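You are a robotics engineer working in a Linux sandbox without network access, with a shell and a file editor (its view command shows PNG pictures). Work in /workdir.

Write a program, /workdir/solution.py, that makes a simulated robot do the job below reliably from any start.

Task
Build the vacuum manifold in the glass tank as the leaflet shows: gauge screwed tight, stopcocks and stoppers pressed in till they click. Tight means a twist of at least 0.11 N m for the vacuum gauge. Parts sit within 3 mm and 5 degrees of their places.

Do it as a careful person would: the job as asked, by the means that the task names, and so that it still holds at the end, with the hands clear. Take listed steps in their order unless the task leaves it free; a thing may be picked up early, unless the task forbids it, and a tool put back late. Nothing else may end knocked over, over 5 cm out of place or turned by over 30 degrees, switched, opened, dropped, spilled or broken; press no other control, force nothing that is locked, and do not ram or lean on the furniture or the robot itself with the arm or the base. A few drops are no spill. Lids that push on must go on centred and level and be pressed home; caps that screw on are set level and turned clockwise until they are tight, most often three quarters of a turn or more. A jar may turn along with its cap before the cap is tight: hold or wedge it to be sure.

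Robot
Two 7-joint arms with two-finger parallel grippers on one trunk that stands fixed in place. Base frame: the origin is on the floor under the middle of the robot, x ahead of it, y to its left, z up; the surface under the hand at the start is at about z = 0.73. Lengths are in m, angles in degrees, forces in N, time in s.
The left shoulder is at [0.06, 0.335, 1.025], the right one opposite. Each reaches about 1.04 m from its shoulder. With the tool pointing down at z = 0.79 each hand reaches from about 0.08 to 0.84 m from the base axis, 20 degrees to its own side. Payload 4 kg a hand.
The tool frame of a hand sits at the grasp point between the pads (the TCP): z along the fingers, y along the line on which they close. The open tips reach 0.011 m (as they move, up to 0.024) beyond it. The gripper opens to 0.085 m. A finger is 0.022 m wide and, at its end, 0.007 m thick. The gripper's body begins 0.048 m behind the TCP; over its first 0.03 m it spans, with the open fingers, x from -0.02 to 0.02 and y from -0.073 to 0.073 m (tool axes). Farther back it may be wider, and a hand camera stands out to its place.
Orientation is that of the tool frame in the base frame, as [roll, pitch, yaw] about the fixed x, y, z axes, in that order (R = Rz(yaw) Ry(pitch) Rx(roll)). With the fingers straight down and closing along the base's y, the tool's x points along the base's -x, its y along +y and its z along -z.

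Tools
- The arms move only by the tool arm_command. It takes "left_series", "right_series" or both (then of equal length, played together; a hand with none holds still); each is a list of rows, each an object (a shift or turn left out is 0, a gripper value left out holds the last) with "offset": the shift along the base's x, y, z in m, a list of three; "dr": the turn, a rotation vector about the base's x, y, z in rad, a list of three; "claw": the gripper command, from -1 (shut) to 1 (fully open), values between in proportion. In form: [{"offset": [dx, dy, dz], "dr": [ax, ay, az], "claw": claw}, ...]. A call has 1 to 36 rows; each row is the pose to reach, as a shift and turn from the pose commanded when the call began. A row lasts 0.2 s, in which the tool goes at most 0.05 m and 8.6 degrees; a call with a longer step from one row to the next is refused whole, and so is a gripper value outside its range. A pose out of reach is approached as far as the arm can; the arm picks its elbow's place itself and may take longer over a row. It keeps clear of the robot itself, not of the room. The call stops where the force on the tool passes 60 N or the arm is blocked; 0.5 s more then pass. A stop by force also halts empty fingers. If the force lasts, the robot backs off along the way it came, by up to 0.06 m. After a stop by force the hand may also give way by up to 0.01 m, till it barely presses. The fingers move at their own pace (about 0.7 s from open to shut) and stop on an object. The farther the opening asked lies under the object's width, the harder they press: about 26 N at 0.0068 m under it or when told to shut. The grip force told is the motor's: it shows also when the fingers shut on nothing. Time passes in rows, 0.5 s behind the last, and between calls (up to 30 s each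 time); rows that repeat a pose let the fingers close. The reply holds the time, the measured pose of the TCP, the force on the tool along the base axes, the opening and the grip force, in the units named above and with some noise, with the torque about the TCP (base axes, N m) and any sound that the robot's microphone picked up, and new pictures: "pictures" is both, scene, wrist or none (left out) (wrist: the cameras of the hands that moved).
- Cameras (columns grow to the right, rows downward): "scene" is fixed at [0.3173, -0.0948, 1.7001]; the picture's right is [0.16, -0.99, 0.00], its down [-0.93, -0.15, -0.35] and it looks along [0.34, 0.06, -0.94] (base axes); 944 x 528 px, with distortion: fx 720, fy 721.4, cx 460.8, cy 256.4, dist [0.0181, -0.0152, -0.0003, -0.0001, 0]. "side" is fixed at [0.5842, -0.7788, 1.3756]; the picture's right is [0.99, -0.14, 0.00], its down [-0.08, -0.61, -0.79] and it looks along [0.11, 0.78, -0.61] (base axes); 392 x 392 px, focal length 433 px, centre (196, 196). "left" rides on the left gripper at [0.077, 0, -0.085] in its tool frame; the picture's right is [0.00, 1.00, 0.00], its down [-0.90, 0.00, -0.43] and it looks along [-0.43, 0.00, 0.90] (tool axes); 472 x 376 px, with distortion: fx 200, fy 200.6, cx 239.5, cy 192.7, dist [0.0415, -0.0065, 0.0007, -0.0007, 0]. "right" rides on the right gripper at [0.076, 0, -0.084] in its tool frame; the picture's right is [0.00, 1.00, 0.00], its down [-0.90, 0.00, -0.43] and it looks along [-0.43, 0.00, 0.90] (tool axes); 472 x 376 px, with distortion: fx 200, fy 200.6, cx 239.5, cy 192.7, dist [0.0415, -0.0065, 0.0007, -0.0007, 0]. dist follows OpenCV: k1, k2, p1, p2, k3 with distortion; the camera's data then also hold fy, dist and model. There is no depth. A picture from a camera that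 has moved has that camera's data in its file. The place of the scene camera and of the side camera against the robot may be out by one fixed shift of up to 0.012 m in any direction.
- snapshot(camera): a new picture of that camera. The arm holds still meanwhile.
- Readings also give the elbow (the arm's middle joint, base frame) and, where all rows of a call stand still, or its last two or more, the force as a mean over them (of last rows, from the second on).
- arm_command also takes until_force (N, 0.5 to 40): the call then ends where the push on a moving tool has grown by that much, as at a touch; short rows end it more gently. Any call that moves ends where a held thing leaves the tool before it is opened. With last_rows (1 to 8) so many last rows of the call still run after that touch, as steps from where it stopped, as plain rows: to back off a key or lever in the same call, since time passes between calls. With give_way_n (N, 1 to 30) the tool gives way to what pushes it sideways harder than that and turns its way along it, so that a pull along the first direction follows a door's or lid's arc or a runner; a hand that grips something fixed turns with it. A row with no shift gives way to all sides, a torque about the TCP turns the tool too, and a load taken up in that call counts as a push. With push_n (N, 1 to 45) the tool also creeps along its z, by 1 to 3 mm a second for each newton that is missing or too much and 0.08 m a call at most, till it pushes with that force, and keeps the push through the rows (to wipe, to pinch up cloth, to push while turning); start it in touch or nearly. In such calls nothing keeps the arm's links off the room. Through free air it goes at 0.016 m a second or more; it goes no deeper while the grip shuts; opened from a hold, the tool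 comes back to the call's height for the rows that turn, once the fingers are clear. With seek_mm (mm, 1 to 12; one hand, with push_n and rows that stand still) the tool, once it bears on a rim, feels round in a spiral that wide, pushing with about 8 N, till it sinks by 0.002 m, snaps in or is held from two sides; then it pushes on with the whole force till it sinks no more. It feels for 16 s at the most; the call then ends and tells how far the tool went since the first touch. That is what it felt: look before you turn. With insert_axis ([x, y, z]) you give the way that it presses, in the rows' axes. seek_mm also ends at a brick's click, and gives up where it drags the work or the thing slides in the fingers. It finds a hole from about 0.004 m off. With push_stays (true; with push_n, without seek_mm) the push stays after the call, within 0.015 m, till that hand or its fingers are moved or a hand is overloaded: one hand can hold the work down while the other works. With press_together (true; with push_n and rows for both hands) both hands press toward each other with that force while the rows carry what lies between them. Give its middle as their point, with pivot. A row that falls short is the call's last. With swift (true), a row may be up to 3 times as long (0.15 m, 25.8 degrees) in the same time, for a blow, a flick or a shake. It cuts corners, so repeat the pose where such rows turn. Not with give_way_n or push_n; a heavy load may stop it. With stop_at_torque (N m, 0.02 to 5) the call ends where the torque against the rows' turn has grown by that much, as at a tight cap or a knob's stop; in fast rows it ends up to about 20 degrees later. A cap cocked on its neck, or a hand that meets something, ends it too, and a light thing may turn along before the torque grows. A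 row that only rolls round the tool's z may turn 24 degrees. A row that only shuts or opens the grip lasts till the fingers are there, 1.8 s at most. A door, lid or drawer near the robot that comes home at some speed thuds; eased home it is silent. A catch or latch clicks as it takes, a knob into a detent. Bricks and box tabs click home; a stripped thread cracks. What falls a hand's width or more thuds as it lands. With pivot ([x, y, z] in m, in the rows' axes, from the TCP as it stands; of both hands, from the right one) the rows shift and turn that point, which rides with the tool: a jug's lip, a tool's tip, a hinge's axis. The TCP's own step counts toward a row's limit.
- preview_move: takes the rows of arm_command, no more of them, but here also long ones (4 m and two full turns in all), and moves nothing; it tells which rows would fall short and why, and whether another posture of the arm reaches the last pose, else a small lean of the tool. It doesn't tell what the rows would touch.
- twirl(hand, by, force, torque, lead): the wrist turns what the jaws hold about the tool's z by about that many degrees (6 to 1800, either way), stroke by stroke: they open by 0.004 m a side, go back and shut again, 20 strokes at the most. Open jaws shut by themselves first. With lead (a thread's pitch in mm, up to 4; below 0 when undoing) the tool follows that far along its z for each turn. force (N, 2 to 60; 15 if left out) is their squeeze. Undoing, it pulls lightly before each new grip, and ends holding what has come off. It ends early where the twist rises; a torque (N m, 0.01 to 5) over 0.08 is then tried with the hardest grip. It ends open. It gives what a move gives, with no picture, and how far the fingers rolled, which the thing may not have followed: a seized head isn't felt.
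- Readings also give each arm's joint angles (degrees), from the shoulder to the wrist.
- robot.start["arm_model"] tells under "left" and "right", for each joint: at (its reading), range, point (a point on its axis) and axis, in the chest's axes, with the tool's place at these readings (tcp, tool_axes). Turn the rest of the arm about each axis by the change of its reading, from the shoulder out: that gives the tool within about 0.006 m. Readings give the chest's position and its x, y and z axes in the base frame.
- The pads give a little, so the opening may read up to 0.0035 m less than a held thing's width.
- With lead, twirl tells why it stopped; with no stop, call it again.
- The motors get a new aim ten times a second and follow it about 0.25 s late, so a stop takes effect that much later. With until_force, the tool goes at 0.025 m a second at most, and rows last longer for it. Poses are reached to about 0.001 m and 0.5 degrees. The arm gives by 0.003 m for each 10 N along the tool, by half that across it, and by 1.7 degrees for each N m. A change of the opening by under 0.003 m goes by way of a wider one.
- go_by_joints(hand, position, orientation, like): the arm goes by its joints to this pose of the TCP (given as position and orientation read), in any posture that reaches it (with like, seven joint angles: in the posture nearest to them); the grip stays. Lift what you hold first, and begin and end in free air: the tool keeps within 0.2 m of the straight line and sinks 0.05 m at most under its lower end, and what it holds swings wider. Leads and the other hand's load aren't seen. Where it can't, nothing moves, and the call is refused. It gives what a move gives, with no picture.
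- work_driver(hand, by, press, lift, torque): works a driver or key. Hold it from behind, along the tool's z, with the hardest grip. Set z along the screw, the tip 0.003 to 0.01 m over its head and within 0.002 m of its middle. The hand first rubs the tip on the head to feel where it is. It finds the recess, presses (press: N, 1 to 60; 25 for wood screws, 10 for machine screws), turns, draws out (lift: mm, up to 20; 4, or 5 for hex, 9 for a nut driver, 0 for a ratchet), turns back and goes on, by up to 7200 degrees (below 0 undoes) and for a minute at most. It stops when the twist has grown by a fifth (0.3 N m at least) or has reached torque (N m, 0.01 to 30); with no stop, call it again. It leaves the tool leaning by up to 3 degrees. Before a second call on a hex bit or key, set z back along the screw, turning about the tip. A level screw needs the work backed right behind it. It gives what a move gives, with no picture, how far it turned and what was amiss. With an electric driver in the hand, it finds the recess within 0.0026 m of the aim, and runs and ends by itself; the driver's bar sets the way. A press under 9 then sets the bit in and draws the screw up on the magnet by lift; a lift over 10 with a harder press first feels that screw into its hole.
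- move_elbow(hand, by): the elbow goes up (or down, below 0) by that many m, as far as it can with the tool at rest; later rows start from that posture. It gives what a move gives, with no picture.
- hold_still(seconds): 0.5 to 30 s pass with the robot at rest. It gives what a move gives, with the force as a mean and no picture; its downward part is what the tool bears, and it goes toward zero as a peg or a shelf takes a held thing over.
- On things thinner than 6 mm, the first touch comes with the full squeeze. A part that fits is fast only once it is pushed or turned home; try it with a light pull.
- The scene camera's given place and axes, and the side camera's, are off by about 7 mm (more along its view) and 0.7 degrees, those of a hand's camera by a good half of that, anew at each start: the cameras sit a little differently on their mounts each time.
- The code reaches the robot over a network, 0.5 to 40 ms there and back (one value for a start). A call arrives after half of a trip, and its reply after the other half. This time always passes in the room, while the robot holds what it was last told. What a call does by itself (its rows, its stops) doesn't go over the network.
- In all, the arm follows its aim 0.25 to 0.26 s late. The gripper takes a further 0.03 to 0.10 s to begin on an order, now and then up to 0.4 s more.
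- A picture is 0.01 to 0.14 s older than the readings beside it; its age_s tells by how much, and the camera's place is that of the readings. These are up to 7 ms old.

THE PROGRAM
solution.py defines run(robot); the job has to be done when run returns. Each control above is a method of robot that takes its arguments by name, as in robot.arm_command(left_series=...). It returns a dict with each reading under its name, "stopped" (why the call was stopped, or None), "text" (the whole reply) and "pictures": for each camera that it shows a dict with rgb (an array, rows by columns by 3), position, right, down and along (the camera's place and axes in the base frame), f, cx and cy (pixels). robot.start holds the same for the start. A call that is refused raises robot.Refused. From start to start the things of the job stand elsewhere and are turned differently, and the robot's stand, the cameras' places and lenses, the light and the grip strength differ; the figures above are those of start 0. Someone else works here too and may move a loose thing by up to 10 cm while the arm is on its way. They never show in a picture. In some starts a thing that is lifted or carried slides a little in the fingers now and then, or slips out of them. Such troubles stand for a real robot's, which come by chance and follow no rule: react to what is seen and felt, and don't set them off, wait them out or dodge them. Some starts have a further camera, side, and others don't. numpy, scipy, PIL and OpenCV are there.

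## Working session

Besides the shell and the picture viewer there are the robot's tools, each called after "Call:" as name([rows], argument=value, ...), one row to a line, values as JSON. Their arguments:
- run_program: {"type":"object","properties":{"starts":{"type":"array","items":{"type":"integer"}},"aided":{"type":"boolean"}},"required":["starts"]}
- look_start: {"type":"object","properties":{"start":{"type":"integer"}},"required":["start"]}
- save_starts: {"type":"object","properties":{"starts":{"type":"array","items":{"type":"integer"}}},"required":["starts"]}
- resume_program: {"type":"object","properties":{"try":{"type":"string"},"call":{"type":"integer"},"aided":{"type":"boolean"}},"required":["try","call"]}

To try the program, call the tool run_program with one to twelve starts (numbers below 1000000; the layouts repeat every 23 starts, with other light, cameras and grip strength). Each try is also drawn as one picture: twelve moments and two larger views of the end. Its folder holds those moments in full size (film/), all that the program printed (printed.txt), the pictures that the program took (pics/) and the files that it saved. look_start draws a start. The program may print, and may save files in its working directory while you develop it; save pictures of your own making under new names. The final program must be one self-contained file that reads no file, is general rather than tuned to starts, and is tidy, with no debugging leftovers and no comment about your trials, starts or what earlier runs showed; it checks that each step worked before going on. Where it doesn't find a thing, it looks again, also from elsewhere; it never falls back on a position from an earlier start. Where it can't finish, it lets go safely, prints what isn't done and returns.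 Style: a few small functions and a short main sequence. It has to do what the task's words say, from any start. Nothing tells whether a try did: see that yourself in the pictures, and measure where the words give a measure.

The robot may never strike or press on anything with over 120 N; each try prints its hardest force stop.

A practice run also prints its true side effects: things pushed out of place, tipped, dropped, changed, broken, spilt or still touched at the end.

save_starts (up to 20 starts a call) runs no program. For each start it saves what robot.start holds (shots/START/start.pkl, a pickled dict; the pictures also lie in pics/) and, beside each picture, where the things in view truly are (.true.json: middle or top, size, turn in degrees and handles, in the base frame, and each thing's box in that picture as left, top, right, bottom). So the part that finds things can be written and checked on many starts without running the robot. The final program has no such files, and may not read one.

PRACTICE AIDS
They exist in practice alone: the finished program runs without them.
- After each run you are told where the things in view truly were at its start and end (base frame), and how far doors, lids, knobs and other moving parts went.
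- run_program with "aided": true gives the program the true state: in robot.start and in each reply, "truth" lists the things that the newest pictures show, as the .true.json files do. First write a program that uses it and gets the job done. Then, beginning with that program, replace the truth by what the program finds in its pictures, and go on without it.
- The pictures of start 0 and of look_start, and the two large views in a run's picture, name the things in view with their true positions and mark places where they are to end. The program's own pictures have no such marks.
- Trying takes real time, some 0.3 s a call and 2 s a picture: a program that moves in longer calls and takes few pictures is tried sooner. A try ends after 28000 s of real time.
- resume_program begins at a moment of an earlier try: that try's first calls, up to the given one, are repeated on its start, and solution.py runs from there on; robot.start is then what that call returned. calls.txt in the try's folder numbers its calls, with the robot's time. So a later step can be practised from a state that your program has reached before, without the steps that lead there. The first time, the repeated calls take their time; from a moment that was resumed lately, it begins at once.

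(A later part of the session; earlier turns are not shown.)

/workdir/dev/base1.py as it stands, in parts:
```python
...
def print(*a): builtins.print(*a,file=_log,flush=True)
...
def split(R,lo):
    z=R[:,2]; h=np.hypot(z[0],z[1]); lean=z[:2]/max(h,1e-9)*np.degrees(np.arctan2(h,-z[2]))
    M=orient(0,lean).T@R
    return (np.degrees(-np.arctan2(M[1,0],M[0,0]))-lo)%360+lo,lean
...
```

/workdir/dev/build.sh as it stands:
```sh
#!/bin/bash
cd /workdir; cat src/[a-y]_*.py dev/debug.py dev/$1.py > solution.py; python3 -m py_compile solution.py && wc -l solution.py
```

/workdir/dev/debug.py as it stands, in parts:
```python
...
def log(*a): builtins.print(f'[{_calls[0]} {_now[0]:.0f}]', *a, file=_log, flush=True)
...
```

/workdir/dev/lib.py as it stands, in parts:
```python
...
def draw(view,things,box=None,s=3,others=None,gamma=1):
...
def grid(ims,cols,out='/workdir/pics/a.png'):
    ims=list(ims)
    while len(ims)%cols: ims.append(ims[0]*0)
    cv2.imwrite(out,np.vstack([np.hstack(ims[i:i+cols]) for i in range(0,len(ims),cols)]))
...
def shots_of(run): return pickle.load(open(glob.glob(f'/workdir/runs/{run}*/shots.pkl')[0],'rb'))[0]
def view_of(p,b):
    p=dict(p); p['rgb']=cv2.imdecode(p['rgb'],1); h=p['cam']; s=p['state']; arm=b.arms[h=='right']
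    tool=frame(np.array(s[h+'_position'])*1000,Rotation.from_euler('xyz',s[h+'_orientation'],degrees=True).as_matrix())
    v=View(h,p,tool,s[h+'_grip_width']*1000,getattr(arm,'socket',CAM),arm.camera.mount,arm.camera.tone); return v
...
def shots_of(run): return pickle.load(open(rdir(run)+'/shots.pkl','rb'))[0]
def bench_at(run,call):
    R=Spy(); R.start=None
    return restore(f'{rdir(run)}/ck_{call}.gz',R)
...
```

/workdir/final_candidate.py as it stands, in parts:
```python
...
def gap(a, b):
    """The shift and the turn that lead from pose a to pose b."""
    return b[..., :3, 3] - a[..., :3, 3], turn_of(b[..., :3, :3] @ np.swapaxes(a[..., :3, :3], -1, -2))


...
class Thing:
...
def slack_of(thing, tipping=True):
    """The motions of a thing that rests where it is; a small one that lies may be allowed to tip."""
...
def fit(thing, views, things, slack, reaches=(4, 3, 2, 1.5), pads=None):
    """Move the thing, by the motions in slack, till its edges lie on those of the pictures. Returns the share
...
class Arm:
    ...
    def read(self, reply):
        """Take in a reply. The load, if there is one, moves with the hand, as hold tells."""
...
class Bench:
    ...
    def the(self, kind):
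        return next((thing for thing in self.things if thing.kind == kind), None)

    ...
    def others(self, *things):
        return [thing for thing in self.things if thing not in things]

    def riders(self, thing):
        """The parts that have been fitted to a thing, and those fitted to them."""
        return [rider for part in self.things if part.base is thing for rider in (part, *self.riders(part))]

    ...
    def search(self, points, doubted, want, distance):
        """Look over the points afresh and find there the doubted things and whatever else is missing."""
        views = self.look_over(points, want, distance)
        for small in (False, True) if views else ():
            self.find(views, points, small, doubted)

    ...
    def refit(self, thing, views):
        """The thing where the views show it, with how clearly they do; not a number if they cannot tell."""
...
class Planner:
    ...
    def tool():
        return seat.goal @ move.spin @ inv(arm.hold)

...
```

```bash
cd /workdir && cat dev/lib.py dev/debug.py dev/res.sh; ls runs/054_start168 | head -50 | tr '\n' ' '
```

```text
import pickle,glob,json,time,sys,os
import numpy as np,cv2
for f in sorted(glob.glob('/workdir/src/[a-y]_*.py')): exec(compile(open(f).read(),f,'exec'))
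np.set_printoptions(precision=2,suppress=True,linewidth=200)
NAME={'manifold tank':'tank','collecting rack':'rack','tank gasket':'gasket','manifold cover':'cover','collecting tube':'tube','vacuum gauge':'gauge','stopcock':'stopcock','cartridge stopper':'stopper'}
def truth(n):
    out={}
    for f in sorted(glob.glob(f'/workdir/shots/{n%23}/pics/*.true.json')):
        for t in json.load(open(f))['things']: out[(t['name'],tuple(t['centre']))]=t
    return list(out.values())
def tthing(t):
    k=NAME.get(t['name'],t['name'].split()[0]); R=turn(Z*t['yaw'])
    return Thing(k,frame(np.array(t['centre'])*1000-R@(SHAPES[k].middle-Y*2.7*(k=='stopcock')),R))
def load(run,tags=('survey',)):
    shots,log=pickle.load(open(f'/workdir/runs/{run}/shots.pkl','rb'))
    mk=lambda p,m:View(p['cam'],p,frame(np.array(p['state'][p['cam']+'_position'])*1000,Rotation.from_euler('xyz',p['state'][p['cam']+'_orientation'],degrees=True).as_matrix()),p['state'][p['cam']+'_grip_width']*1000,m)
    V=[mk(p,np.zeros(6)) for p in shots if p['tag']=='survey']
    mounts,cloud=calibrate(V)
    V=[mk(p,mounts[p['cam']]) for p in shots if p['tag']=='survey']
    return V,mounts,cloud,[(p,mk(p,mounts[p['cam']])) for p in shots if p['tag']!='survey' and p['cam'] in HANDS]
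def draw(view,things,box=None,s=3,others=None,gamma=1):
    im=view.rgb[...,::-1]
    x0,y0,x1,y1=box or (0,0,472,376)
    M=np.float32([[s,0,(0.5-x0)*s-0.5],[0,s,(0.5-y0)*s-0.5]])
    im=cv2.warpAffine(im,M,(int((x1-x0)*s),int((y1-y0)*s)),flags=cv2.INTER_CUBIC); im=(255*(im/255.)**gamma).astype(np.uint8)
    for t in things:
        P=apply(t.pose,t.shape.outline(local(t.pose,view.eye))[0]); P=P[~hidden(view.eye,P,others or things)]
        for u in view.pixels(P)@M[:,:2].T+M[:,2]:
            if abs(u).max()<5000: cv2.circle(im,(int(round(u[0])),int(round(u[1]))),1 if s>2.5 else 0,(0,0,255),-1)
    return im
def crop(view,thing,size=300,pad=1.15,things=None,gamma=1,show=True):
    c=view.pixels(thing.middle); r=max(8,pad*thing.shape.radius*200/local(view.pose,thing.middle)[2])
    return cv2.resize(draw(view,[thing] if show else [],(c[0]-r,c[1]-r,c[0]+r,c[1]+r),size/2/r,things,gamma),(size,size))
def best_views(V,t,n):
    ok=[v for v in V if v.sees(v.pixels(apply(t.pose,t.shape.skin[::7]))).mean()>0.9]
    return sorted(ok,key=lambda v:norm(v.eye-t.middle))[:n]
def grid(ims,cols,out='/workdir/pics/a.png'):
    ims=list(ims)
    while len(ims)%cols: ims.append(ims[0]*0)
    cv2.imwrite(out,np.vstack([np.hstack(ims[i:i+cols]) for i in range(0,len(ims),cols)]))
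CAM=frame((77, 0, -85), np.array([[0, 1, 0], [-0.9026, 0, -0.4306], [-0.4306, 0, 0.9026]]).T)
def pics_of(run):
    shots,extra=pickle.load(open(f'/workdir/runs/{run}/shots.pkl','rb')); out=[]
    for p in shots:
        h=p['cam']; p['rgb']=cv2.imdecode(p['rgb'],1); st=p['state']
        if h+'_position' in st: out.append((h,p,frame(np.array(st[h+'_position'])*1000,Rotation.from_euler('xyz',st[h+'_orientation'],degrees=True).as_matrix()),st[h+'_grip_width']*1000))
        else: out.append((h,p,frame(np.array(p['position'])*1000,np.column_stack([p[k] for k in('right','down','along')]))@inv(CAM),85))
    return out,extra
def load2(run,n=None):
    P,extra=pics_of(run)
    V=[View(*p,CAM,np.zeros(6)) for p in P[:12]]; cloud=calibrate(V); mounts={v.hand:v.mount for v in V}
    V=[View(*p,CAM,mounts[p[0]]) for p in P[:n]]
    tone={h:usual_table_tone([v for v in V[:12] if v.hand==h]) for h in HANDS}
    for v in V: classify(v,tone[v.hand])
    return V,find_leaflet(V[:12],cloud)

_d=open('/workdir/dev/debug.py').read()
exec(_d[_d.index('class _P'):]); _calls=[0]
def log(*a): pass
def tdiff(t): return ''
def shots_of(run): return pickle.load(open(glob.glob(f'/workdir/runs/{run}*/shots.pkl')[0],'rb'))[0]
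def view_of(p,b):
    p=dict(p); p['rgb']=cv2.imdecode(p['rgb'],1); h=p['cam']; s=p['state']; arm=b.arms[h=='right']
    tool=frame(np.array(s[h+'_position'])*1000,Rotation.from_euler('xyz',s[h+'_orientation'],degrees=True).as_matrix())
    v=View(h,p,tool,s[h+'_grip_width']*1000,getattr(arm,'socket',CAM),arm.camera.mount,arm.camera.tone); return v
def rdir(run): return sorted(glob.glob(f'/workdir/runs/{run}*'),key=len)[0]
def shots_of(run): return pickle.load(open(rdir(run)+'/shots.pkl','rb'))[0]
def bench_at(run,call):
    R=Spy(); R.start=None
    return restore(f'{rdir(run)}/ck_{call}.gz',R)
def first_bench(run): return bench_at(run,sorted(int(f.split('ck_')[1][:-3]) for f in glob.glob(rdir(run)+'/ck_*'))[0])[0]
def true_of(p,thing):
    same=[t for t in p['state'].get('truth',[]) if NAME.get(t['name'],t['name'].split()[0])==thing.kind]
    mid=apply(thing.pose,thing.shape.middle-Y*2.7*(thing.kind=='stopcock'))
    t=min(same,key=lambda t:norm(np.array(t['centre'])*1000-mid),default=None)
    return (np.array(t['centre'])*1000-mid,t) if t and norm(np.array(t['centre'])*1000-mid)<30 else (None,None)
def recal(run,n=21):
    """bench of an old run with the mounts worked out anew"""
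    S=shots_of(run); b=first_bench(run); old=[a.camera.mount for a in b.arms]
    for a in b.arms: a.camera.mount=np.zeros(6); a.socket=CAM
    V=[view_of(p,b) for p in S[:n]]; calibrate(V[:12]); first={v.hand:v.mount for v in V[:12]}
    for v in V: v.remount(first[v.hand])
    for _ in range(2): refine(V,[t for t in b.loose() if t.score>0.5])
    for a in b.arms: a.camera=[v for v in V if v.hand==a.hand][0]
    return b,S,V,first
class Spy: pass

def shots_of(run):
    if not os.path.exists(rdir(run)+'/shots.seq'): return pickle.load(open(rdir(run)+'/shots.pkl','rb'))[0]
    out=[]; f=open(rdir(run)+'/shots.seq','rb')
    while True:
        try: out.append(pickle.load(f))
        except EOFError: return out

# ---- development only
import pickle, time, builtins, traceback, io
np.set_printoptions(precision=1, suppress=True, linewidth=200)
_log = open('log.txt', 'w'); _shots = []; _calls = [0]; _t0 = time.time(); _now = [0]; _truth = []; _arms = []
def log(*a): builtins.print(f'[{_calls[0]} {_now[0]:.0f}]', *a, file=_log, flush=True)
_NAME = {'manifold tank': 'tank', 'collecting rack': 'rack', 'tank gasket': 'gasket', 'manifold cover': 'cover', 'collecting tube': 'tube', 'vacuum gauge': 'gauge', 'stopcock': 'stopcock', 'cartridge stopper': 'stopper'}
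def tdiff(thing):
    """truth minus estimate"""
    same = [t for t in _truth if _NAME.get(t['name'], t['name'].split()[0]) == thing.kind]
    mid = apply(thing.pose, thing.shape.middle - Y * 2.7 * (thing.kind == 'stopcock'))
    if not same: return ''
    t = min(same, key=lambda t: norm(np.array(t['centre']) * 1000 - mid)); d = np.array(t['centre']) * 1000 - mid
    per = {'stopcock': 360, 'tank': 360}.get(thing.kind, 0 if thing.shape.small else 180)
    if norm(d) > 30: return 'T?'
    return f"T{d} tilt {t['tilt']}" + (f" dyaw {(t['yaw'] - bearing(thing.pose[:3, 0]) + per / 2) % per - per / 2:.1f}" if per else '')
class Spy:
    def __init__(s, robot): s.r = robot; s.start = robot.start; s.Refused = robot.Refused; s.last = dict(robot.start)
    def __getattr__(s, name):
        if name.startswith('__'): raise AttributeError(name)
        def call(**kw):
            try: r = getattr(s.r, name)(**kw)
            except s.Refused as e: log('REFUSED', name, e); raise
            s.last.update(r); _calls[0] += 1; _now[0] = r.get('time_s', _now[0])
            ex = [l for l in r['text'].split('\n') if l and not any(l.startswith(k) for k in ('left_', 'right_', 'time_s', 'chest', 'left joints', 'right joints'))]
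            if name == 'snapshot':
                h = kw['camera']; p = dict(r['pictures'][h]); p['rgb'] = cv2.imencode('.png', p['rgb'])[1]; _truth[:] = r.get('truth') or []
                _keep(dict(p, held=[(a.load.kind, a.hold) for a in _arms if a.hand == h and a.load][-1:], cam=h, call=_calls[0], state={k: v for k, v in s.last.items() if k not in ('pictures', 'text', 'arm_model')})); log('  snap', len(_shots) - 1, h)
            elif name == 'preview_move':
                if 'every row is in reach' not in r['text']: log('  preview', ' '.join(ex)[:300])
            else:
                h = kw.get('hand') or ('left' if 'left_series' in kw else 'right' if 'right_series' in kw else s.__dict__.get('h', 'left')); rows = kw.get(h + '_series', []); s.h = h
                log('  ', h[0], name[:3], len(rows), *[f'{k}={v}' for k, v in kw.items() if 'series' not in k and k not in ('insert_axis', 'position', 'orientation', 'like', 'hand')], 'p', np.array(r[h + '_position']) * 1000, 'w', round(r[h + '_grip_width'] * 1000, 1),
                    'F', r[h + '_ft_force'], 'Mz', r[h + '_wrist_torque'][2], *(['q', np.int_(r[h + '_joint angles']), 'el', round(r[h + '_elbow'][2], 2)] if len(rows) > 8 else []), *[e[:60] if e.startswith('stopped in') and 'changed by' in e else e[:250] for e in ex])
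            return r
        return call
_pic = Arm.view
def _picture(a): _arms[:] = [a]; return _pic(a)
Arm.view = _picture
_sf = open('shots.seq', 'wb')
def _keep(p): _shots.append(0); pickle.dump(p, _sf); _sf.flush()
class _P(pickle.Pickler):
    def persistent_id(s, o):
        if isinstance(o, type) and globals().get(o.__name__) is o and o.__module__ == Thing.__module__: return ('class', o.__name__)
        if isinstance(o, Spy): return ('robot', 0)
        if o is LEAFLET: return ('class', 'LEAFLET')
        if isinstance(o, Shape): return ('shape', next(k for k in SHAPES if SHAPES[k] is o))
def dump(obj, name):
    import gzip
    with gzip.open(name, 'wb', 1) as f: _P(f).dump(obj)
def undump(name, robot):
    import gzip
    class U(pickle.Unpickler):
        def persistent_load(s, p): return globals()[p[1]] if p[0] == 'class' else robot if p[0] == 'robot' else SHAPES[p[1]]
    return U(gzip.open(name)).load()
def checkpoint(bench, seats):
    b = copy.copy(bench); b.wall = b.beside = b.room = None; b.arms = [copy.copy(a) for a in bench.arms]
    for a in b.arms:
        a.camera = copy.copy(a.camera); a.camera.rgb = a.camera.smooth = None
    dump((b, seats, _calls[0]), f'ck_{_calls[0]}.gz'); log('CHECKPOINT', _calls[0])
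def restore(name, robot):
    b, seats, _calls[0] = undump(name, robot); L = b.things[0]; L.__dict__.setdefault('table', frame(L.pose[:3, 3], turn(Z * bearing(L.pose[:3, 0])))); b.wall, b.beside = surroundings(b.things[0]); b.room = Relief(b.things[:1], b.beside); b.__dict__.setdefault('stirred', False); [a.camera.__dict__.setdefault('tone', a.__dict__.get('tone')) for a in b.arms]; return b, seats
#!/bin/bash
# res.sh RUN CALL: build for resuming
d=/workdir/runs/$1; [ -d $d ] || d=$(ls -d /workdir/runs/$1* | head -1)
cd /workdir; bash dev/build.sh ${3:-m2}; sed -i "s#^RESUME = None#RESUME = '$d/ck_$2.gz'#" solution.py; grep "^RESUME" solution.py
calls.txt ck_144.gz ck_166.gz ck_186.gz ck_208.gz ck_231.gz ck_251.gz ck_280.gz ck_302.gz ck_421.gz ck_442.gz ck_464.gz ck_522.gz ck_560.gz ck_795.gz ck_811.gz ck_833.gz ck_849.gz ck_865.gz ck_881.gz ck_904.gz ck_920.gz film film.png log.txt pics printed.txt shots.seq solution.py 
```

```bash
cd /workdir && cat src/d_find.py; sed -n '/^def motions/,$p' src/c_view.py | head -120
```

```text
# ---------------------------------------------------------------- finding things

HUES = {'orange': (5, 7, 0.7), 'yellow': (19, 8, 0.6), 'green': (112, 30, 0.3), 'purple': (-119, 25, 0.3),
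        'red': (-24, 14, 0.35), 'blue': (180, 20, 0.55), 'brass': (13, 10, 0.55)}
CLASSES = ('dark', 'white', 'grey', 'navy', *HUES, 'table', 'tube', 'milky')
CELL = 3


def tones(rgb):
    """Lightness, yellowness and greenness, on a log scale."""
    red, green, blue = np.moveaxis(np.log(rgb + 4), -1, 0)
    return np.stack([(red + green + blue) / 3, red - blue, green - (red + blue) / 2], -1)


def table_tone(samples, guess):
    for _ in range(3):
        alike = (np.abs(samples - guess) < [0.5, 0.07, 0.04]).all(-1)
        guess = np.median(samples[alike], 0) if alike.sum() > 200 else guess
    return guess


def usual_table_tone(views):
    """The table is the yellowest of the large surfaces in front of the robot."""
    ground = lattice(spread(400, 850, 6), spread(-300, 350, 6), [TABLE])
    samples = np.concatenate([tones(sample(v.smooth, v.pixels(ground)[v.sees(v.pixels(ground))])) for v in views])
    return table_tone(samples, np.median(samples[samples[:, 1] > np.percentile(samples[:, 1], 65)], 0))


@functools.lru_cache(4)
def classify(view):
    """For each pixel, how well it suits each of CLASSES."""
    tone = tones(view.smooth)
    light, yellow, green = np.moveaxis(tone - np.float32(table_tone(tone[view.valid][::5], view.tone)), -1, 0)
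    strength, hue = np.hypot(yellow + 0.13, green + 0.04), np.degrees(np.arctan2(green + 0.04, yellow + 0.13))
    plain = ramp(strength, 0.45, 0.3)
    layers = [plain * ramp(np.clip(-1.5 * yellow, 0, 0.3) - light, 0.42, 0.62),
              plain * ramp(light - yellow, 0.25, 0.42),
              plain * ramp(yellow, -0.06, -0.14) * ramp(np.abs(light), 0.5, 0.3),
              ramp(yellow, -0.14, -0.24) * ramp(light, -0.05, -0.2) * ramp(strength, 0.8, 0.6)]
    for middle, width, least in HUES.values():
        off = np.abs((hue - middle + 180) % 360 - 180)
        layers.append(ramp(strength, least * 0.6, least) * ramp(off, width * 1.5, width * 0.7))
    layers.append(ramp(np.abs(yellow - 0.03), 0.13, 0.08) * ramp(np.abs(green), 0.06, 0.04) * ramp(light, -0.7, -0.5))
    layers += [np.maximum(layers[1], layers[2] * share) for share in (1, 0.75)]
    return np.stack([np.uint8(layer * 255) for layer in layers], -1)


def backdrop(view, things):
    """For each pixel, the height at which its ray meets one of the things (infinite on the hand), and its
    classes of colour, of which those that this thing explains count for little."""
    rows, columns = view.valid.shape
    rays = view.rays(lattice(np.arange(0.5, rows, 2), np.arange(0.5, columns, 2))[:, ::-1])
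    far, explained = np.full(len(rays), 1e4), np.zeros((len(rays), len(CLASSES)), np.uint8)
    for thing in things:
        near = np.flatnonzero(norm(np.cross(rays, thing.middle - view.eye)) < thing.shape.radius)
        for solid, hit in zip(thing.shape.opaque, thing.hits(view.eye, rays[near], thing.shape.opaque)):
            first = near[hit < far[near]]
            far[first] = hit[hit < far[near]]
            explained[first] = np.isin(CLASSES, (*CLASSES[:4], 'tube') if thing.kind == 'leaflet' else solid.colour)
        tubes = thing.hits(view.eye, rays[near], [solid for solid in thing.shape.solids if solid.colour == 'tube'])
        explained[near[(tubes < far[near]).any(0)], 1:3] = 1
        points = local(thing.pose, view.eye + rays[near] * far[near, None])
        for hole in thing.shape.holes:
            explained[near[norm(points - hole[:3]) < hole[3] / 2 + 1], CLASSES.index('dark')] = 1
    heights = np.float32(np.where(far < 1e4, view.eye[2] + rays[:, 2] * far, 0))
    heights, explained = (cv2.resize(cv2.dilate(a.reshape((rows + 1) // 2, (columns + 1) // 2, -1), np.ones((2, 2))),
                                     (columns, rows), interpolation=cv2.INTER_NEAREST) for a in (heights, explained))
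    classes = np.minimum(classify(view), 255 - 165 * explained)
    classes[..., -1] = np.maximum(classes[..., 1], classes[..., 2] * 0.75)
    return np.int16(np.where(view.valid, heights + 0.5, 1e4)), classes


class Search:
    """Looks for things in a set of views, round the given points and among the things known (the leaflet first)."""

    def __init__(self, views, points, known):
        self.views, self.known, self.region = views, known, KDTree(points[:, :2])
        xs, ys = (np.arange(low - 45, high + 45, CELL) for low, high in zip(points.min(0)[:2], points.max(0)))
        self.ground = lattice(xs, ys, [0]).reshape(len(xs), -1, 3)
        self.backdrops, self.levels = {view: backdrop(view, known) for view in views}, {}

    def likely(self, points):
        """Parts are seldom beside the table."""
        return 1 - 0.2 * ramp(np.abs(local(self.known[0].table, points)[..., 0]), TABLE_HALF + 5, TABLE_HALF + 30)

    def votes(self, z, colour):
        """For each cell at this height, the share of the views that show the colour there."""
        if z not in self.levels:
            total = count = 0
            for view, (heights, classes) in self.backdrops.items():
                pixels = np.float32(view.pixels(self.ground + Z * z))
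                seen = cv2.remap(np.float32(heights < z + 1), pixels, None, cv2.INTER_NEAREST)
                total = total + cv2.remap(classes, pixels, None, cv2.INTER_NEAREST) * seen[..., None]
                count = count + seen
            self.levels[z] = np.uint8(total / np.maximum(count, min(2.5, len(self.views)))[..., None] + 0.5)
        return self.levels[z][..., CLASSES.index(colour)] / np.float32(255)

    def likeness(self, kind, poses, views):
        """For each pose: the share of the shape's surface that the views show in its colour, and that area."""
        shape, poses = SHAPES[kind], np.array(poses)
        points = np.einsum('mij,kj->mki', poses[:, :3, :3], shape.patches) + poses[:, None, :3, 3]
        normals = np.einsum('mij,kj->mki', poses[:, :3, :3], shape.patch_normals)
        colours = np.array([CLASSES.index(c) for c in shape.patch_colours])
        weights = np.where(np.isin(shape.patch_colours, ('white', 'milky', 'grey', 'navy')), normals[..., 2] > 0.3, 1.0)
        weights *= np.where(shape.patch_colours == 'tube', 0.3, np.where(shape.patch_colours == 'red', 3, 1))
        good = area = 0
        for view in views:
            pixels = np.rint(np.clip(view.pixels(points), 0, np.array(view.valid.shape[::-1]) - 1)).astype(int)
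            row, column = pixels[..., 1], pixels[..., 0]
            facing = shape.facing[np.argmax(local(poses, view.eye) @ DIRECTIONS.T, 1)] * weights
            heights, classes = self.backdrops[view]
            facing *= heights[row, column] < points[..., 2] + 1
            good, area = good + np.sum(facing * classes[row, column, colours], 1) / 255, area + facing.sum(1)
        return good / (area + 1), area

    def judge(self, kind, pose, views, reaches):
        """The thing fitted to the views from this pose on, with a score from 0 to 1."""
        thing = Thing(kind, pose)
        edges = fit(thing, views, self.known, slack_of(thing), reaches)
        like = self.likeness(kind, [thing.pose], views)[0][0]
        edges += 0.3 * (1 - edges) * ramp(like, 0.6, 0.8) * (kind in CARTRIDGES)
        thing.score = edges * ramp(like, 0.05, 0.55) * (1 - 0.1 * (tilt(pose) > 1)) * self.likely(thing.middle)
        return thing

    def outline_matches(self, kind, lifts):
        """Level poses whose top face best matches the votes for its colour at any of these heights over the table."""
        solid = SHAPES[kind].solids[0]
        top = solid.middle[2] + solid.half[2]
        votes = np.max([self.votes(TABLE + lift + top, solid.colour) for lift in lifts], 0)
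        span = np.arange(-44, 45) * CELL
        best, turns = np.full(votes.shape, -1.0), np.zeros(votes.shape)
        for angle in range(0, 180, 3):
            points = lattice(span, span, [top - 1]) @ turn(Z * angle)
            away = np.min([distance_to(s, points) for s in SHAPES[kind].opaque], 0).reshape(len(span), -1)
            inside, around = away < 0, (away > 1) & (away < 12)
            match = cv2.filter2D(votes, -1, np.float32(inside / inside.sum() - around / around.sum()),
                                 borderType=cv2.BORDER_CONSTANT)
            turns[match > best], best = angle, np.maximum(best, match)
        for cell in summits(best, 15, 0.2, 3):
            pose = frame(self.ground[cell] + Z * (TABLE + np.mean(lifts)), turn(Z * turns[cell]))
            views = nearest_views(self.views, apply(pose, Z * top), self.known, 8)
            if views:
                yield best[cell], pose, views

    def tumbled(self, kind, pose, views):
        """The pose near this one, at any height and slant, whose colours agree best with the views."""
        random, poses, middle = np.random.default_rng(0), pose[None], frame(SHAPES[kind].middle)
        for scale in (1, 0.7, 0.5, 0.35, 0.2):
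            steps = random.normal(size=(2, 300, 3)) * scale * np.array([[(8, 8, 10)], [(15, 10, 5)]])
            picks = poses[random.integers(len(poses), size=300)]
            tries = picks @ middle @ frame(steps[0], turn(steps[1])) @ inv(middle)
            sunken = np.maximum(TABLE - apply(tries, SHAPES[kind].patches)[..., 2].min(1), 0)
            poses = self.ranked(kind, np.r_[poses, shifted(tries, np.outer(sunken, Z))], views)[:8]
        return poses[0]

    def large_candidates(self, kind):
        """The thing standing on the table; if it does not show so and may have fallen, also lying in any other way."""
        reaches, score = (8, 5, 3, 2, 1.5), 0
        for _, pose, views in self.outline_matches(kind, [0]):
            for flip in (0, 180) if kind == 'parts stand' else (0,):
                thing = self.judge(kind, pose @ frame(axes=turn(Z * flip)), views, reaches)
                score = max(score, thing.score)
                yield thing
        if score < 0.65 and kind in ROLLS:
            matches = [match for low in (0, 21, 49, 77)
                       for match in self.outline_matches(kind, range(low, low + 29, 7))]
            for _, pose, views in sorted(matches, key=lambda match: -match[0])[:3]:
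                for roll in ROLLS[kind]:
                    rolled = pose @ turned(frame(), X * roll, SHAPES[kind].solids[0].middle * Z)
                    yield self.judge(kind, self.tumbled(kind, rolled, views), views, reaches[1:])

    def blobs(self, colour, width):
        heights = TABLE + np.arange(7, 140, 7)
        votes = np.array([self.votes(z, colour) for z in heights])
        blur = np.array([0.5, width / CELL / 3.5, width / CELL / 3.5])
        contrast = ndimage.gaussian_filter(votes, blur) - 0.7 * ndimage.gaussian_filter(votes, blur * [1, 2.5, 2.5])
        cells = summits(contrast * self.likely(self.ground) ** 3, (5, 5, 5), 0.1, 60)
        return [self.ground[cell[1:]] + Z * heights[cell[0]] for cell in cells]

    def guesses(self, kind):
        """Poses in which the part rests with one of its marks on a blob of that colour, blob by blob."""
        resting = np.array(resting_poses(kind))
        for colour, mark, width in MARKS[kind]:
            options = []
            for blob in self.blobs(colour, width):
                floor = TABLE if kind == 'tube' else support(blob, self.known)
                poses = shifted(resting, (blob - apply(resting, mark)) * [1, 1, 0] + Z * floor)
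                options.append(poses[np.abs(apply(poses, mark)[:, 2] - blob[2]) < 14 + width / 4])
            yield from [poses for poses in options if len(poses)][:20]

    def centred(self, kind, pose, doubt, views):
        """The pose within this doubt whose colours agree best with the views; a long part that lies may also swing."""
        def best(poses):
            return self.ranked(kind, poses, views)[0]

        pose = best(shifted(pose, lattice(*[spread(-doubt, doubt, 2)] * 2, [0])))
        for swing in (12, 4) if SHAPES[kind].height > 50 and 1 < tilt(pose) < 179 else ():
            pose = best(turned(pose, np.outer(np.linspace(-swing, swing, 9), Z), apply(pose, MARKS[kind][0][1])))
            pose = best(shifted(pose, lattice(*[spread(-2, 2, 1)] * 2, [0])))
        return best(pose @ spins(kind))

    def small_candidates(self, kind):
        groups = [(stand.pose @ pose[None], 4 * (kind != 'tube')) for stand in self.known for pose in homes(stand, kind)
                  if self.region.query((stand.pose @ pose)[:2, 3])[0] < 45]
        for poses, doubt in groups + [(poses, 6) for poses in self.guesses(kind)]:
            views = nearest_views(self.views, apply(poses[0], SHAPES[kind].middle * 1.5), self.known, 6)
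            order = self.ranked(kind, poses, views) if views else poses[:0]
            lying = np.abs(tilt(order) - 90) < 89
            for pose in [*order[tilt(order) < 1][:1], *order[tilt(order) > 179][:1], *order[lying][:4]]:
                pose = self.centred(kind, pose, doubt, views)
                if self.likeness(kind, [pose], views)[0][0] > 0.3:
                    thing = self.judge(kind, pose, views, (3, 2, 1.5))
                    yield thing
                    if thing.score > 0.8:
                        break
                    if thing.score > 0.3 and 1 < tilt(pose) < 179 and kind in ('stopcock', 'stopper'):
                        reverse = turned(thing.pose, Z * 180, apply(thing.pose, MARKS[kind][0][1]))
                        yield self.judge(kind, self.ranked(kind, reverse @ spins(kind), views)[0], views, (3, 2, 1.5))

    def ranked(self, kind, poses, views):
        share, area = self.likeness(kind, poses, views)
        return poses[np.argsort((0.4 - share) * area)]

    def unmoved(self, things):
        for thing in things:
            views = nearest_views(self.views, thing.middle, self.known, 6)
            if views and thing.shape.small and not thing.seat:
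                yield self.judge(thing.kind, thing.pose, views, (3, 2, 1.5))

    def find(self, wanted, stale=()):
        """The best of the candidates for the wanted kinds (a list with repeats) that leave room for each other.
        The stale things may still be where they were."""
        wanted, found, candidates = list(wanted), [], list(self.unmoved(stale))
        for kind in dict.fromkeys(wanted):
            candidates += self.small_candidates(kind) if SHAPES[kind].small else self.large_candidates(kind)
        for thing in sorted(candidates, key=lambda t: -t.score - 0.15 * (t.kind in CARTRIDGES)):
            if thing.score > 0.4 and thing.kind in wanted and not any(overlap(thing, t) for t in self.known + found):
                wanted.remove(thing.kind)
                follow_lever(thing, nearest_views(self.views, thing.middle, self.known, 4), self.known, slack_of(thing))
                found.append(thing)
        return found


def faces_back(tank, views):
    """Whether the white lettering, which marks the tank's front, is on the side of +y rather than of -y."""
    def lettering(side):
        strips = [apply(tank.pose, lattice(spread(-half, half, 2), side * spread(35, 43, 1), [4]))
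                  for half in (38, 100)]
        middle, whole = (np.array([tones(sample(v.smooth, v.pixels(strip)))[:, 0] for v in views]) for strip in strips)
        return np.median(middle.mean(1) - np.median(whole, 1))

    views = [view for view in views if view.sees(view.pixels(tank.skin)).mean() > 0.8] or views
    return lettering(1) > lettering(-1)


def summits(values, size, least, count):
    cells = np.argwhere((values == ndimage.maximum_filter(values, size)) & (values > least))
    return sorted(map(tuple, cells), key=lambda cell: -values[cell])[:count]


def lever_match(stopcock, view, things, angles):
    """For each of these turns of a stopcock, by how many pixels the red outweighs the rest where its lever would be."""
    middle = apply(stopcock.pose, Z * 17)
    far = local(view.pose, middle)[2]
    span = np.arange(-16, 17, 0.6) * view.lens[0, 0] / far
    pixels = view.pixels(middle) + lattice(span, span)
    rays = view.rays(pixels)
    red = sample(classify(view), pixels)[:, CLASSES.index('red')] / 255
    clear = view.shows(view.eye + rays * (norm(middle - view.eye) - 12), things)
    worth = (red - 0.35) * clear * (span[1] - span[0]) ** 2
    hits = [Thing('stopcock', stopcock.pose @ spin).hits(view.eye, rays, stopcock.shape.solids)
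            for spin in frame(axes=turn(np.outer(angles, Z)))]
    return np.array([worth @ (lever < np.min(body, 0)) for *body, lever in hits])


def follow_lever(thing, views, things, slack, pads=None):
    """Turn a stopcock about its axis to where the views show its lever, and note whether they do so exactly.
    Between the pads it cannot turn far."""
    if thing.kind == 'stopcock':
        angles = np.arange(-180, 180, 4) if pads is None else np.arange(-72, 73, 4)
        match = sum(lever_match(thing, view, things, angles) for view in views) - np.minimum(np.abs(angles) / 20, 4)
        best = angles[np.argmax(match)]
        thing.exact = match.max() > max(match[heading(angles) @ heading(best) < 0.97].max(), 0) + 8
        if thing.exact or pads is None and match.max() > max(match[np.abs(angles) < 30].max(), 0) + 5:
            thing.pose = thing.pose @ frame(axes=turn(Z * best))
            thing.score = max(thing.score, fit(thing, views, things, slack, (2, 1.5, 1.5), pads))
```

```bash
cd /workdir; sed -n '/^def crossings\|^def edge_matches\|^def fit/,/^def calibrate/p' src/c_view.py | head -110; grep -n "def motions\|def slack_of\|def best_fit\|ROLLS\|def set_down\|def resting_poses" src/*.py; sed -n '/^def slack_of/,/^def /p;/^def best_fit/,/^def /p;/^def motions/,/^def /p' src/*.py; sed -n '/^class Hull/,$p' src/b_model.py
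```

```text
def fit(thing, views, things, slack, reaches=(4, 3, 2, 1.5), pads=None):
    """Move the thing, by the motions in slack, till its edges lie on those of the pictures. Returns the share
    of its edges that the pictures show: if it is large or held between pads, the lesser of two directions'."""
    about, moved = thing.middle if pads is None else pads, 0
    for reach in reaches:
        rows = np.concatenate([find_edges(view, thing, things, reach) for view in views])
        if len(rows) < 12:
            return 0
        step, agreement = best_step(slopes_of(rows, about) @ slack.T, rows, reach, moved)
        shift, turning = np.split(step @ slack, 2)
        thing.pose, moved, about = shifted(turned(thing.pose, turning, about), shift), moved + step, about + shift
    if thing.shape.small and pads is None:
        return agreement.mean()
    across = (unit(rows[:, 3:6]) @ (views[0] if thing.shape.small else thing).pose[:3, :2]) ** 2
    return min((agreement @ across + 5 * agreement.mean()) / (across.sum(0) + 5))


def best_fit(thing, starts, views, things, pads=None):
    """A copy of the thing, fitted from the best of these pairs of a pose and a slack; a far move counts against one."""
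    options = [Thing(thing.kind, pose) for pose, _ in starts]
    for option, (_, slack) in zip(options, starts):
        option.score = fit(option, views, things, slack, pads=pads)
        option.score -= np.interp(norm(option.skin - thing.skin).max(), (1.5, 6, 40), (0, 0.08, 0.25))
    return max(options, key=lambda option: option.score)


def nearest_views(views, point, things, count):
    return sorted((v for v in views if v.shows(point[None], things)[0]), key=lambda v: norm(v.eye - point))[:count]


def refine(views, things):
    """Fit the places of the things and the mounts of the cameras, all at once, to the views."""
    usual, slacks = np.array([2, 2, 2, 0.2, 0.2, 0.2]), [slack_of(thing) for thing in things]
    cuts = np.cumsum([6, 6] + [len(slack) for slack in slacks])
    for reach in (3, 2, 1.5, 1.5):
        rows, slopes = [], []
        for i, thing in enumerate(things):
            for view in nearest_views(views, thing.middle, [t for t in things if t is not thing], 10):
                rows.append(find_edges(view, thing, things, reach))
                slopes.append(np.zeros((len(rows[-1]), cuts[-1])))
                parts, axes = np.split(slopes[-1], cuts, 1), np.kron(np.eye(2), view.pose[:3, :3])
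                parts[list(HANDS).index(view.hand)][:] = -slopes_of(rows[-1], view.eye) @ axes * usual
                parts[2 + i][:] = slopes_of(rows[-1], thing.middle) @ slacks[i].T
        steps = np.split(best_step(np.concatenate(slopes), np.concatenate(rows), reach)[0], cuts)
        for view in views:
            view.remount(view.mount + steps[list(HANDS).index(view.hand)] * usual)
        for thing, slack, step in zip(things, slacks, steps[2:]):
            thing.pose = shifted(turned(thing.pose, (step @ slack)[3:], thing.middle), (step @ slack)[:3])


def matches(views):
    """Features that two views share: the views' numbers, the two bearings and how exact they are."""
    sift = cv2.SIFT_create(contrastThreshold=0.015, enable_precise_upscale=True)
    found = [sift.detectAndCompute(cv2.cvtColor(v.rgb, cv2.COLOR_RGB2GRAY), np.uint8(v.valid)) for v in views]
    rows = []
    for i, j in itertools.combinations(range(len(views)), 2):
        for best, second in cv2.BFMatcher().knnMatch(found[i][1], found[j][1], k=2):
            if best.distance < 0.75 * second.distance:
                a, b = found[i][0][best.queryIdx], found[j][0][best.trainIdx]
                rows.append((i, j, *views[i].bearings([a.pt])[0], *views[j].bearings([b.pt])[0],
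                             norm([1.4, a.size / 4, b.size / 4]) / views[i].lens[0, 0]))
    rows = np.array(rows)
    return rows[:, 0].astype(int), rows[:, 1].astype(int), rows[:, 2:5], rows[:, 5:8], rows[:, 8]


def calibrate(views):
src/b_model.py:215:ROLLS = {'rack': (0, 90, -90), 'gasket': (0, 180), 'cover': (0, 180)}
src/b_model.py:224:def set_down(kind, axes):
src/b_model.py:229:def resting_poses(kind):
src/b_model.py:271:def motions(shifts=(), turns=()):
src/b_model.py:276:def slack_of(thing, tipping=True):
src/c_view.py:129:def best_fit(thing, starts, views, things, pads=None):
src/d_find.py:165:        if score < 0.65 and kind in ROLLS:
src/d_find.py:169:                for roll in ROLLS[kind]:
def motions(shifts=(), turns=()):
    """Rows of a shift and a turn: the ways in which a fit may move a thing, each as long as is usual for it."""
    return np.array([[*shift, 0, 0, 0] for shift in shifts] + [[0, 0, 0, *turning] for turning in turns], float)


def slack_of(thing, tipping=True):
def slack_of(thing, tipping=True):
    """The motions of a thing that rests where it is; a small one that lies may be allowed to tip."""
    axis = thing.pose[:3, 2]
    spin = axis * 15 * (thing.kind == 'stopcock' or not thing.shape.small)
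    if not thing.shape.small and tilt(thing.pose) > 0.01:
        return motions([X * 10, Y * 10, Z * 4], [X * 5, Y * 5, Z * 15])
    if abs(axis[2]) > 0.99:
        return motions([X * 10, Y * 10], [spin])
    return motions([X * 10, Y * 10, Z * tipping], [Z * 20, np.cross(Z, axis) * 8 * tipping, spin])

# ---------------------------------------------------------------- pictures

def camera_pose(picture):
def best_fit(thing, starts, views, things, pads=None):
    """A copy of the thing, fitted from the best of these pairs of a pose and a slack; a far move counts against one."""
    options = [Thing(thing.kind, pose) for pose, _ in starts]
    for option, (_, slack) in zip(options, starts):
        option.score = fit(option, views, things, slack, pads=pads)
        option.score -= np.interp(norm(option.skin - thing.skin).max(), (1.5, 6, 40), (0, 0.08, 0.25))
    return max(options, key=lambda option: option.score)


def nearest_views(views, point, things, count):
class Hull:
    """A shape that is only ever in the way: its solids and points on them."""
    small, holes = False, ()

    def __init__(self, solids, steps):
        self.solids = self.opaque = solids
        skin = np.array([point for s, step in zip(solids, steps) for point, _ in skin_of(s, step)])
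        self.skin = np.unique(skin[np.min([distance_to(s, skin) for s in solids], 0) > -0.1].round(1), axis=0)
        self.middle = (self.skin.min(0) + self.skin.max(0)) / 2
        self.radius = norm(self.skin - self.middle).max()


def fingertip(opening):
    """How far the tips reach beyond the tool's origin."""
    return np.sqrt(57.5 ** 2 - (opening / 2 - 5.7) ** 2) - 33


@functools.cache
def hand_shape(opening):
    tip = fingertip(opening)
    fingers = [block(width, thick, tip - 38, tip - back, 'hand', y=side * (opening + thick) / 2)
               for width, thick, back in ((22, 7.5, 0), (16, 13, 7), (28, 22, 30)) for side in (-1, 1)]
    body = [block(40, opening + 66, tip - 60, tip - 36, 'hand'),
            block(40, max(132, opening + 62), -101, tip - 55, 'hand'),
            block(24, 40, -120, -79, 'hand', x=-47), block(39, 30, -115, -80, 'hand', x=81.5),
            block(88, 92, -166, -141, 'hand', x=44), rod(76, -141, -95, 'hand'), rod(94, -360, -141, 'hand')]
    return Hull(fingers + body, [4] * 6 + [8] + [10] * 3 + [14, 14, 20])


class Thing:
    score, exact, inspected, seat = 1, True, False, None

    def __init__(self, kind, pose, shape=None):
        self.kind, self.pose, self.shape = kind, pose, shape or SHAPES[kind]

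    @property
    def base(self):
        """The thing that this one has been fitted to."""
        return self.seat and self.seat.footing

    @property
    def skin(self):
        return apply(self.pose, self.shape.skin)

    @property
    def middle(self):
        return apply(self.pose, self.shape.middle)

    def hits(self, eye, rays, solids):
        """For each of these solids, how far from the eye each ray enters it."""
        eye, rays = local(self.pose, eye), rays @ self.pose[:3, :3]
        return np.reshape([ray_hit(s, eye, rays) for s in solids], (len(solids), len(rays)))


def hidden(eye, points, things):
    """Which of the points the things hide from the eye."""
    rays, far = unit(points - eye), norm(points - eye)
    result = np.zeros(len(points), bool)
    for thing in things:
        near = norm(np.cross(rays, thing.middle - eye)) < thing.shape.radius
        if near.any():
            result[near] |= (thing.hits(eye, rays[near], thing.shape.opaque) < far[near] - 0.7).any(0)
    return result


MARKS = {'gauge': [('white', Z * 40, 32), ('dark', Z * 30, 36), ('brass', Z * 11, 12)],
         'stopcock': [('milky', Z * 21, 14), ('red', [0, -10, 17], 7)],
         'stopper': [('dark', Z * 12, 18)], 'tube': [('tube', Z * 37, 18)],
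         **{colour: [(colour, Z * 66, 16)] for colour in CARTRIDGES}}
ROLLS = {'rack': (0, 90, -90), 'gasket': (0, 180), 'cover': (0, 180)}
TABLE = 730


def spins(kind, step=15):
    """The turns about its own axis at which a part looks different."""
    return frame(axes=turn(np.outer(range(0, 360 if kind == 'stopcock' else 1, step), Z)))


def set_down(kind, axes):
    return frame(Z * -(SHAPES[kind].skin @ axes[2]).min(), axes)


@functools.cache
def resting_poses(kind):
    """The ways in which a small part can rest on a level surface at z = 0."""
    poses = [set_down(kind, turn(X * lean) @ spin[:3, :3]) for lean in (0, 180) for spin in spins(kind)]
    rolls = (0, 70, 125, 180, 235, 290) if kind == 'stopcock' else (0,)
    for lean, roll, angle in itertools.product((65, 90) if kind == 'gauge' else (90,), rolls, range(0, 360, 15)):
        poses.append(set_down(kind, turn(Z * angle) @ turn(X * lean) @ turn(Z * roll)))
    return poses


def homes(stand, kind, play=10):
    """The poses, in the stand's frame, in which such a part can stand in its holes with at most this play."""
    skin, poses = SHAPES[kind].skin, []
    for x, y, top, width in stand.shape.holes if stand.kind in STANDS else ():
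        out = norm(skin[:, :2]) * 2
        stem = skin[out > width, 2].min(initial=top)
        if stem > 3 and width - out[skin[:, 2] < stem].max() < play:
            poses.append(frame((x, y, max(top - stem, STANDS[stand.kind]))))
    return poses


def family(kind):
    return 'cartridge' if kind in CARTRIDGES else kind


def support(point, things):
    """The height of the surface under a point."""
    falls = [t.hits(point + Z * 5, -Z[None], t.shape.opaque).min(initial=np.inf) for t in things
             if not t.shape.small and t.kind != 'leaflet']
    return max(TABLE, point[2] + 5 - min(falls, default=np.inf))


def overlap(a, b):
    """Whether a takes up room that b has, leaving aside b's holes."""
    if norm(a.middle - b.middle) > a.shape.radius + b.shape.radius:
        return False
    points = local(b.pose, apply(a.pose, a.shape.skin - a.shape.normals * 2))
    inside = np.min([distance_to(s, points) for s in b.shape.solids], 0) < 0
    for hole in b.shape.holes[:0 if b.shape.small else None]:
        inside &= norm(points[:, :2] - hole[:2]) > hole[3] / 2 + 1
    return inside.mean() > 0.06


def motions(shifts=(), turns=()):
    """Rows of a shift and a turn: the ways in which a fit may move a thing, each as long as is usual for it."""
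    return np.array([[*shift, 0, 0, 0] for shift in shifts] + [[0, 0, 0, *turning] for turning in turns], float)


def slack_of(thing, tipping=True):
    """The motions of a thing that rests where it is; a small one that lies may be allowed to tip."""
    axis = thing.pose[:3, 2]
    spin = axis * 15 * (thing.kind == 'stopcock' or not thing.shape.small)
    if not thing.shape.small and tilt(thing.pose) > 0.01:
        return motions([X * 10, Y * 10, Z * 4], [X * 5, Y * 5, Z * 15])
    if abs(axis[2]) > 0.99:
        return motions([X * 10, Y * 10], [spin])
    return motions([X * 10, Y * 10, Z * tipping], [Z * 20, np.cross(Z, axis) * 8 * tipping, spin])
```

```bash
cd /workdir && cat > dev/t1.py <<'E'
from lib import *
S=shots_of('054_start168'); b,seats=bench_at('054_start168',560)
cov=b.the('cover'); ims=[]
for i in (113,114):
    v=view_of(S[i],b); arm=b.arms[0]
    o=b.the('orange'); o.pose=v.tool@S[i]['held'][0][1] if hasattr(v,'tool') else o.pose
    seen=b.refit(cov,[v]); print(i,seen.score,gap(cov.pose,seen.pose))
    k=Thing('cover',cov.pose); sc=fit(k,[v],b.others(cov),slack_of(cov,tipping=False)*0.1,(1.5,)); print(' kept',sc,gap(cov.pose,k.pose))
    for r in b.riders(cov):
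        s=b.refit(r,[v]); print('  rider',r.kind,s.score,gap(r.pose,s.pose)[0])
    ims+= [draw(v,[cov],(100,60,400,300),2.5,b.things),draw(v,[seen],(100,60,400,300),2.5,b.others(cov))]
grid(ims,2)
E
cd dev && timeout 200 python3 t1.py
```

```text
113 0.7241893978761842 (array([ 2.89, -0.19,  0.  ]), array([0.  , 0.  , 1.46]))
 kept 0.7203755371920723 (array([-0.07, -0.43,  0.  ]), array([ 0.  ,  0.  , -0.25]))
  rider stopcock 0.7751034308950184 [-0.08 -1.32  0.  ]
  rider stopcock 0.8159528937994266 [-0.08 -0.45  0.  ]
  rider stopcock 0.7449672611630016 [-0.23 -1.46  0.  ]
  rider stopcock nan [0. 0. 0.]
  rider gauge 0.602685204914638 [-0.25 -0.27  0.  ]
114 0.8139427077626885 (array([ 0.16, -0.39,  0.  ]), array([ 0.  ,  0.  , -0.21]))
 kept 0.8167181899249156 (array([ 0.07, -0.32,  0.  ]), array([ 0.  ,  0.  , -0.14]))
  rider stopcock nan [0. 0. 0.]
  rider stopcock 0.7613962546638823 [ 0.08 -0.47  0.  ]
  rider stopcock nan [0. 0. 0.]
  rider stopcock nan [0. 0. 0.]
  rider gauge 0.5900692281942125 [-1.58 -1.15  0.  ]
```

```bash
cd /workdir && cat > dev/t2.py <<'E'
import re,glob,numpy as np
for f in sorted(glob.glob('/workdir/runs/0[45]*/log.txt')):
    L=open(f).read().split('\n')
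    for i,l in enumerate(L):
        m=re.search(r'seen \* (cover|tank|rack|gasket) (\S+) was (\S+) \[(.*?)\] (\S+) T\[(.*?)\] tilt \d+ dyaw (\S+)',l)
        if m and 'hold' in L[i-1]+L[i-2] and m[2]!='nan':
            g=np.array(m[4].split(),float); a=float(m[5]); T=np.array(m[6].split(),float); jump=np.hypot(*g[:2])+abs(a)*1.5
            if jump>2.2 and float(m[2])>0.6: print(f.split('/')[-2],l[:10],m[1],m[2],g[:2],a,'after',T[:2],m[7],'before',(T+g)[:2].round(1),round(float(m[7])+a,1))
E
python3 dev/t2.py | tail -50; for r in runs/05[34]*; do echo -n "$r: "; grep -c "found tank" $r/log.txt; done | grep -v ": 1$"; grep -n "found tank" runs/054_start173/log.txt runs/04*/log.txt | awk -F'[][ ]' '$3>350' | cut -c1-170 | tail
```

```text
040_start37 [621 1033] cover 0.75 [2.2 0.1] 0.2 after [-2.6  0.2] 0.1 before [-0.4  0.3] 0.3
041_start41 [379 674]  cover 0.97 [-0.3  1.5] -1.1 after [-0.3 -0.2] 0.4 before [-0.6  1.3] -0.7
046_start65 [525 958]  cover 0.95 [ 0.7 -0.4] -1.2 after [0.2 0.2] -0.2 before [ 0.9 -0.2] -1.4
046_start69 [359 731]  cover 0.81 [-0.9  1.5] -0.6 after [ 0.  -0.4] -0.1 before [-0.9  1.1] -0.7
046_start76 [207 366]  rack 0.63 [ 0.1 -1.2] -0.7 after [0.  0.3] -0.3 before [ 0.1 -0.9] -1.0
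047_start64 [605 994]  cover 0.82 [ 2.1 -0.5] 1.5 after [-2.7  0.4] -0.9 before [-0.6 -0.1] 0.6
047_start64 [654 1054] cover 0.87 [-3.3  0. ] -1.3 after [-0.5 -0.2] 0.4 before [-3.8 -0.2] -0.9
047_start74 [393 657]  cover 0.96 [-0.6 -0.5] -1.0 after [-0.  0.] -0.1 before [-0.6 -0.5] -1.1
048_start119 [455 752]  cover 0.67 [1.1 0.2] -0.9 after [-0.3  0.3] -0.3 before [0.8 0.5] -1.2
048_start137 [476 809]  cover 0.75 [1.8 0.9] 1.1 after [-2.4 -0.8] -0.9 before [-0.6  0.1] 0.2
048_start137 [506 850]  cover 0.96 [-1.8 -1. ] -0.7 after [-0.6  0.2] -0.2 before [-2.4 -0.8] -0.9
050_start138 [154 279]  rack 0.63 [-1.   1.5] -0.4 after [0.2 0.2] -0.1 before [-0.8  1.7] -0.5
050_start139 [328 586]  cover 0.98 [ 0.7 -0.5] -0.9 after [-0.3  0.6] -0.4 before [0.4 0.1] -1.3
050_start141 [132 217]  rack 0.69 [-1.7 -0.4] 0.8 after [0.4 0.1] -0.3 before [-1.3 -0.3] 0.5
050_start141 [134 219]  rack 0.61 [-1.4 -0.8] 0.6 after [0.  0.5] -0.2 before [-1.4 -0.3] 0.4
050_start145 [516 870]  cover 0.9 [2.2 0.1] 1.4 after [-0.7 -0.1] -0.2 before [1.5 0. ] 1.2
050_start146 [456 746]  cover 0.89 [ 1.1 -0.5] -0.9 after [-1.5  0.3] 0.5 before [-0.4 -0.2] -0.4
050_start146 [487 788]  cover 0.79 [-1.3  0.3] 1.0 after [-0.2 -0. ] -0.5 before [-1.5  0.3] 0.5
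053_start159 [378 688]  cover 0.84 [ 1. -0.] -0.9 after [-1.5 -0.4] 0.8 before [-0.5 -0.4] -0.1
053_start159 [410 731]  cover 0.98 [-1.2 -0. ] 0.9 after [-0.3 -0.4] -0.1 before [-1.5 -0.4] 0.8
053_start161 [175 298]  rack 0.61 [0.8 1.3] 0.5 after [-0.3 -0.1] 0.1 before [0.5 1.2] 0.6
053_start165 [205 349]  rack 0.62 [1.3 0.7] -0.6 after [-0.7  0. ] 0.3 before [0.6 0.7] -0.3
054_start168 [241 401]  rack 0.67 [-0.3  1. ] 1.1 after [-0.4 -0.2] 0.0 before [-0.7  0.8] 1.1
054_start168 [243 403]  rack 0.68 [-0.1  1.1] 1.1 after [-0.6 -0.2] 0.0 before [-0.7  0.9] 1.1
054_start168 [570 927]  cover 0.72 [ 2.9 -0.2] 1.5 after [-3.  0.] -1.5 before [-0.1 -0.2] 0.0
054_start168 [616 981]  cover 0.75 [1.9 0.2] -0.4 after [-4.9 -0.2] -1.1 before [-3.  0.] -1.5
054_start169 [549 848]  cover 0.9 [ 1.4 -0.2] -0.9 after [-0.9  0.7] 1.3 before [0.5 0.5] 0.4
runs/053_start158: 3
runs/053_start164: 5
runs/053_start165: 3
runs/054_start164: 2
runs/054_start173: 2
runs/040_start11/log.txt:236:[244 436]    found tank [683.4  17.  778. ] 0 0.67 [ 28.6 -10.1   0. ] T[0.6 0.  0. ] tilt 0 dyaw -0.1
runs/041_start67/log.txt:875:[650 1059]    found tank [651.6 117.6 778. ] 0 0.44 [0.2 0.  0. ] T[0.4 0.4 0. ] tilt 0 dyaw -0.4
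runs/041_start67/log.txt:883:[659 1080]    found tank [651.4 117.8 778. ] 0 0.58 [-0.2  0.2  0. ] T[0.6 0.2 0. ] tilt 0 dyaw -0.5
```

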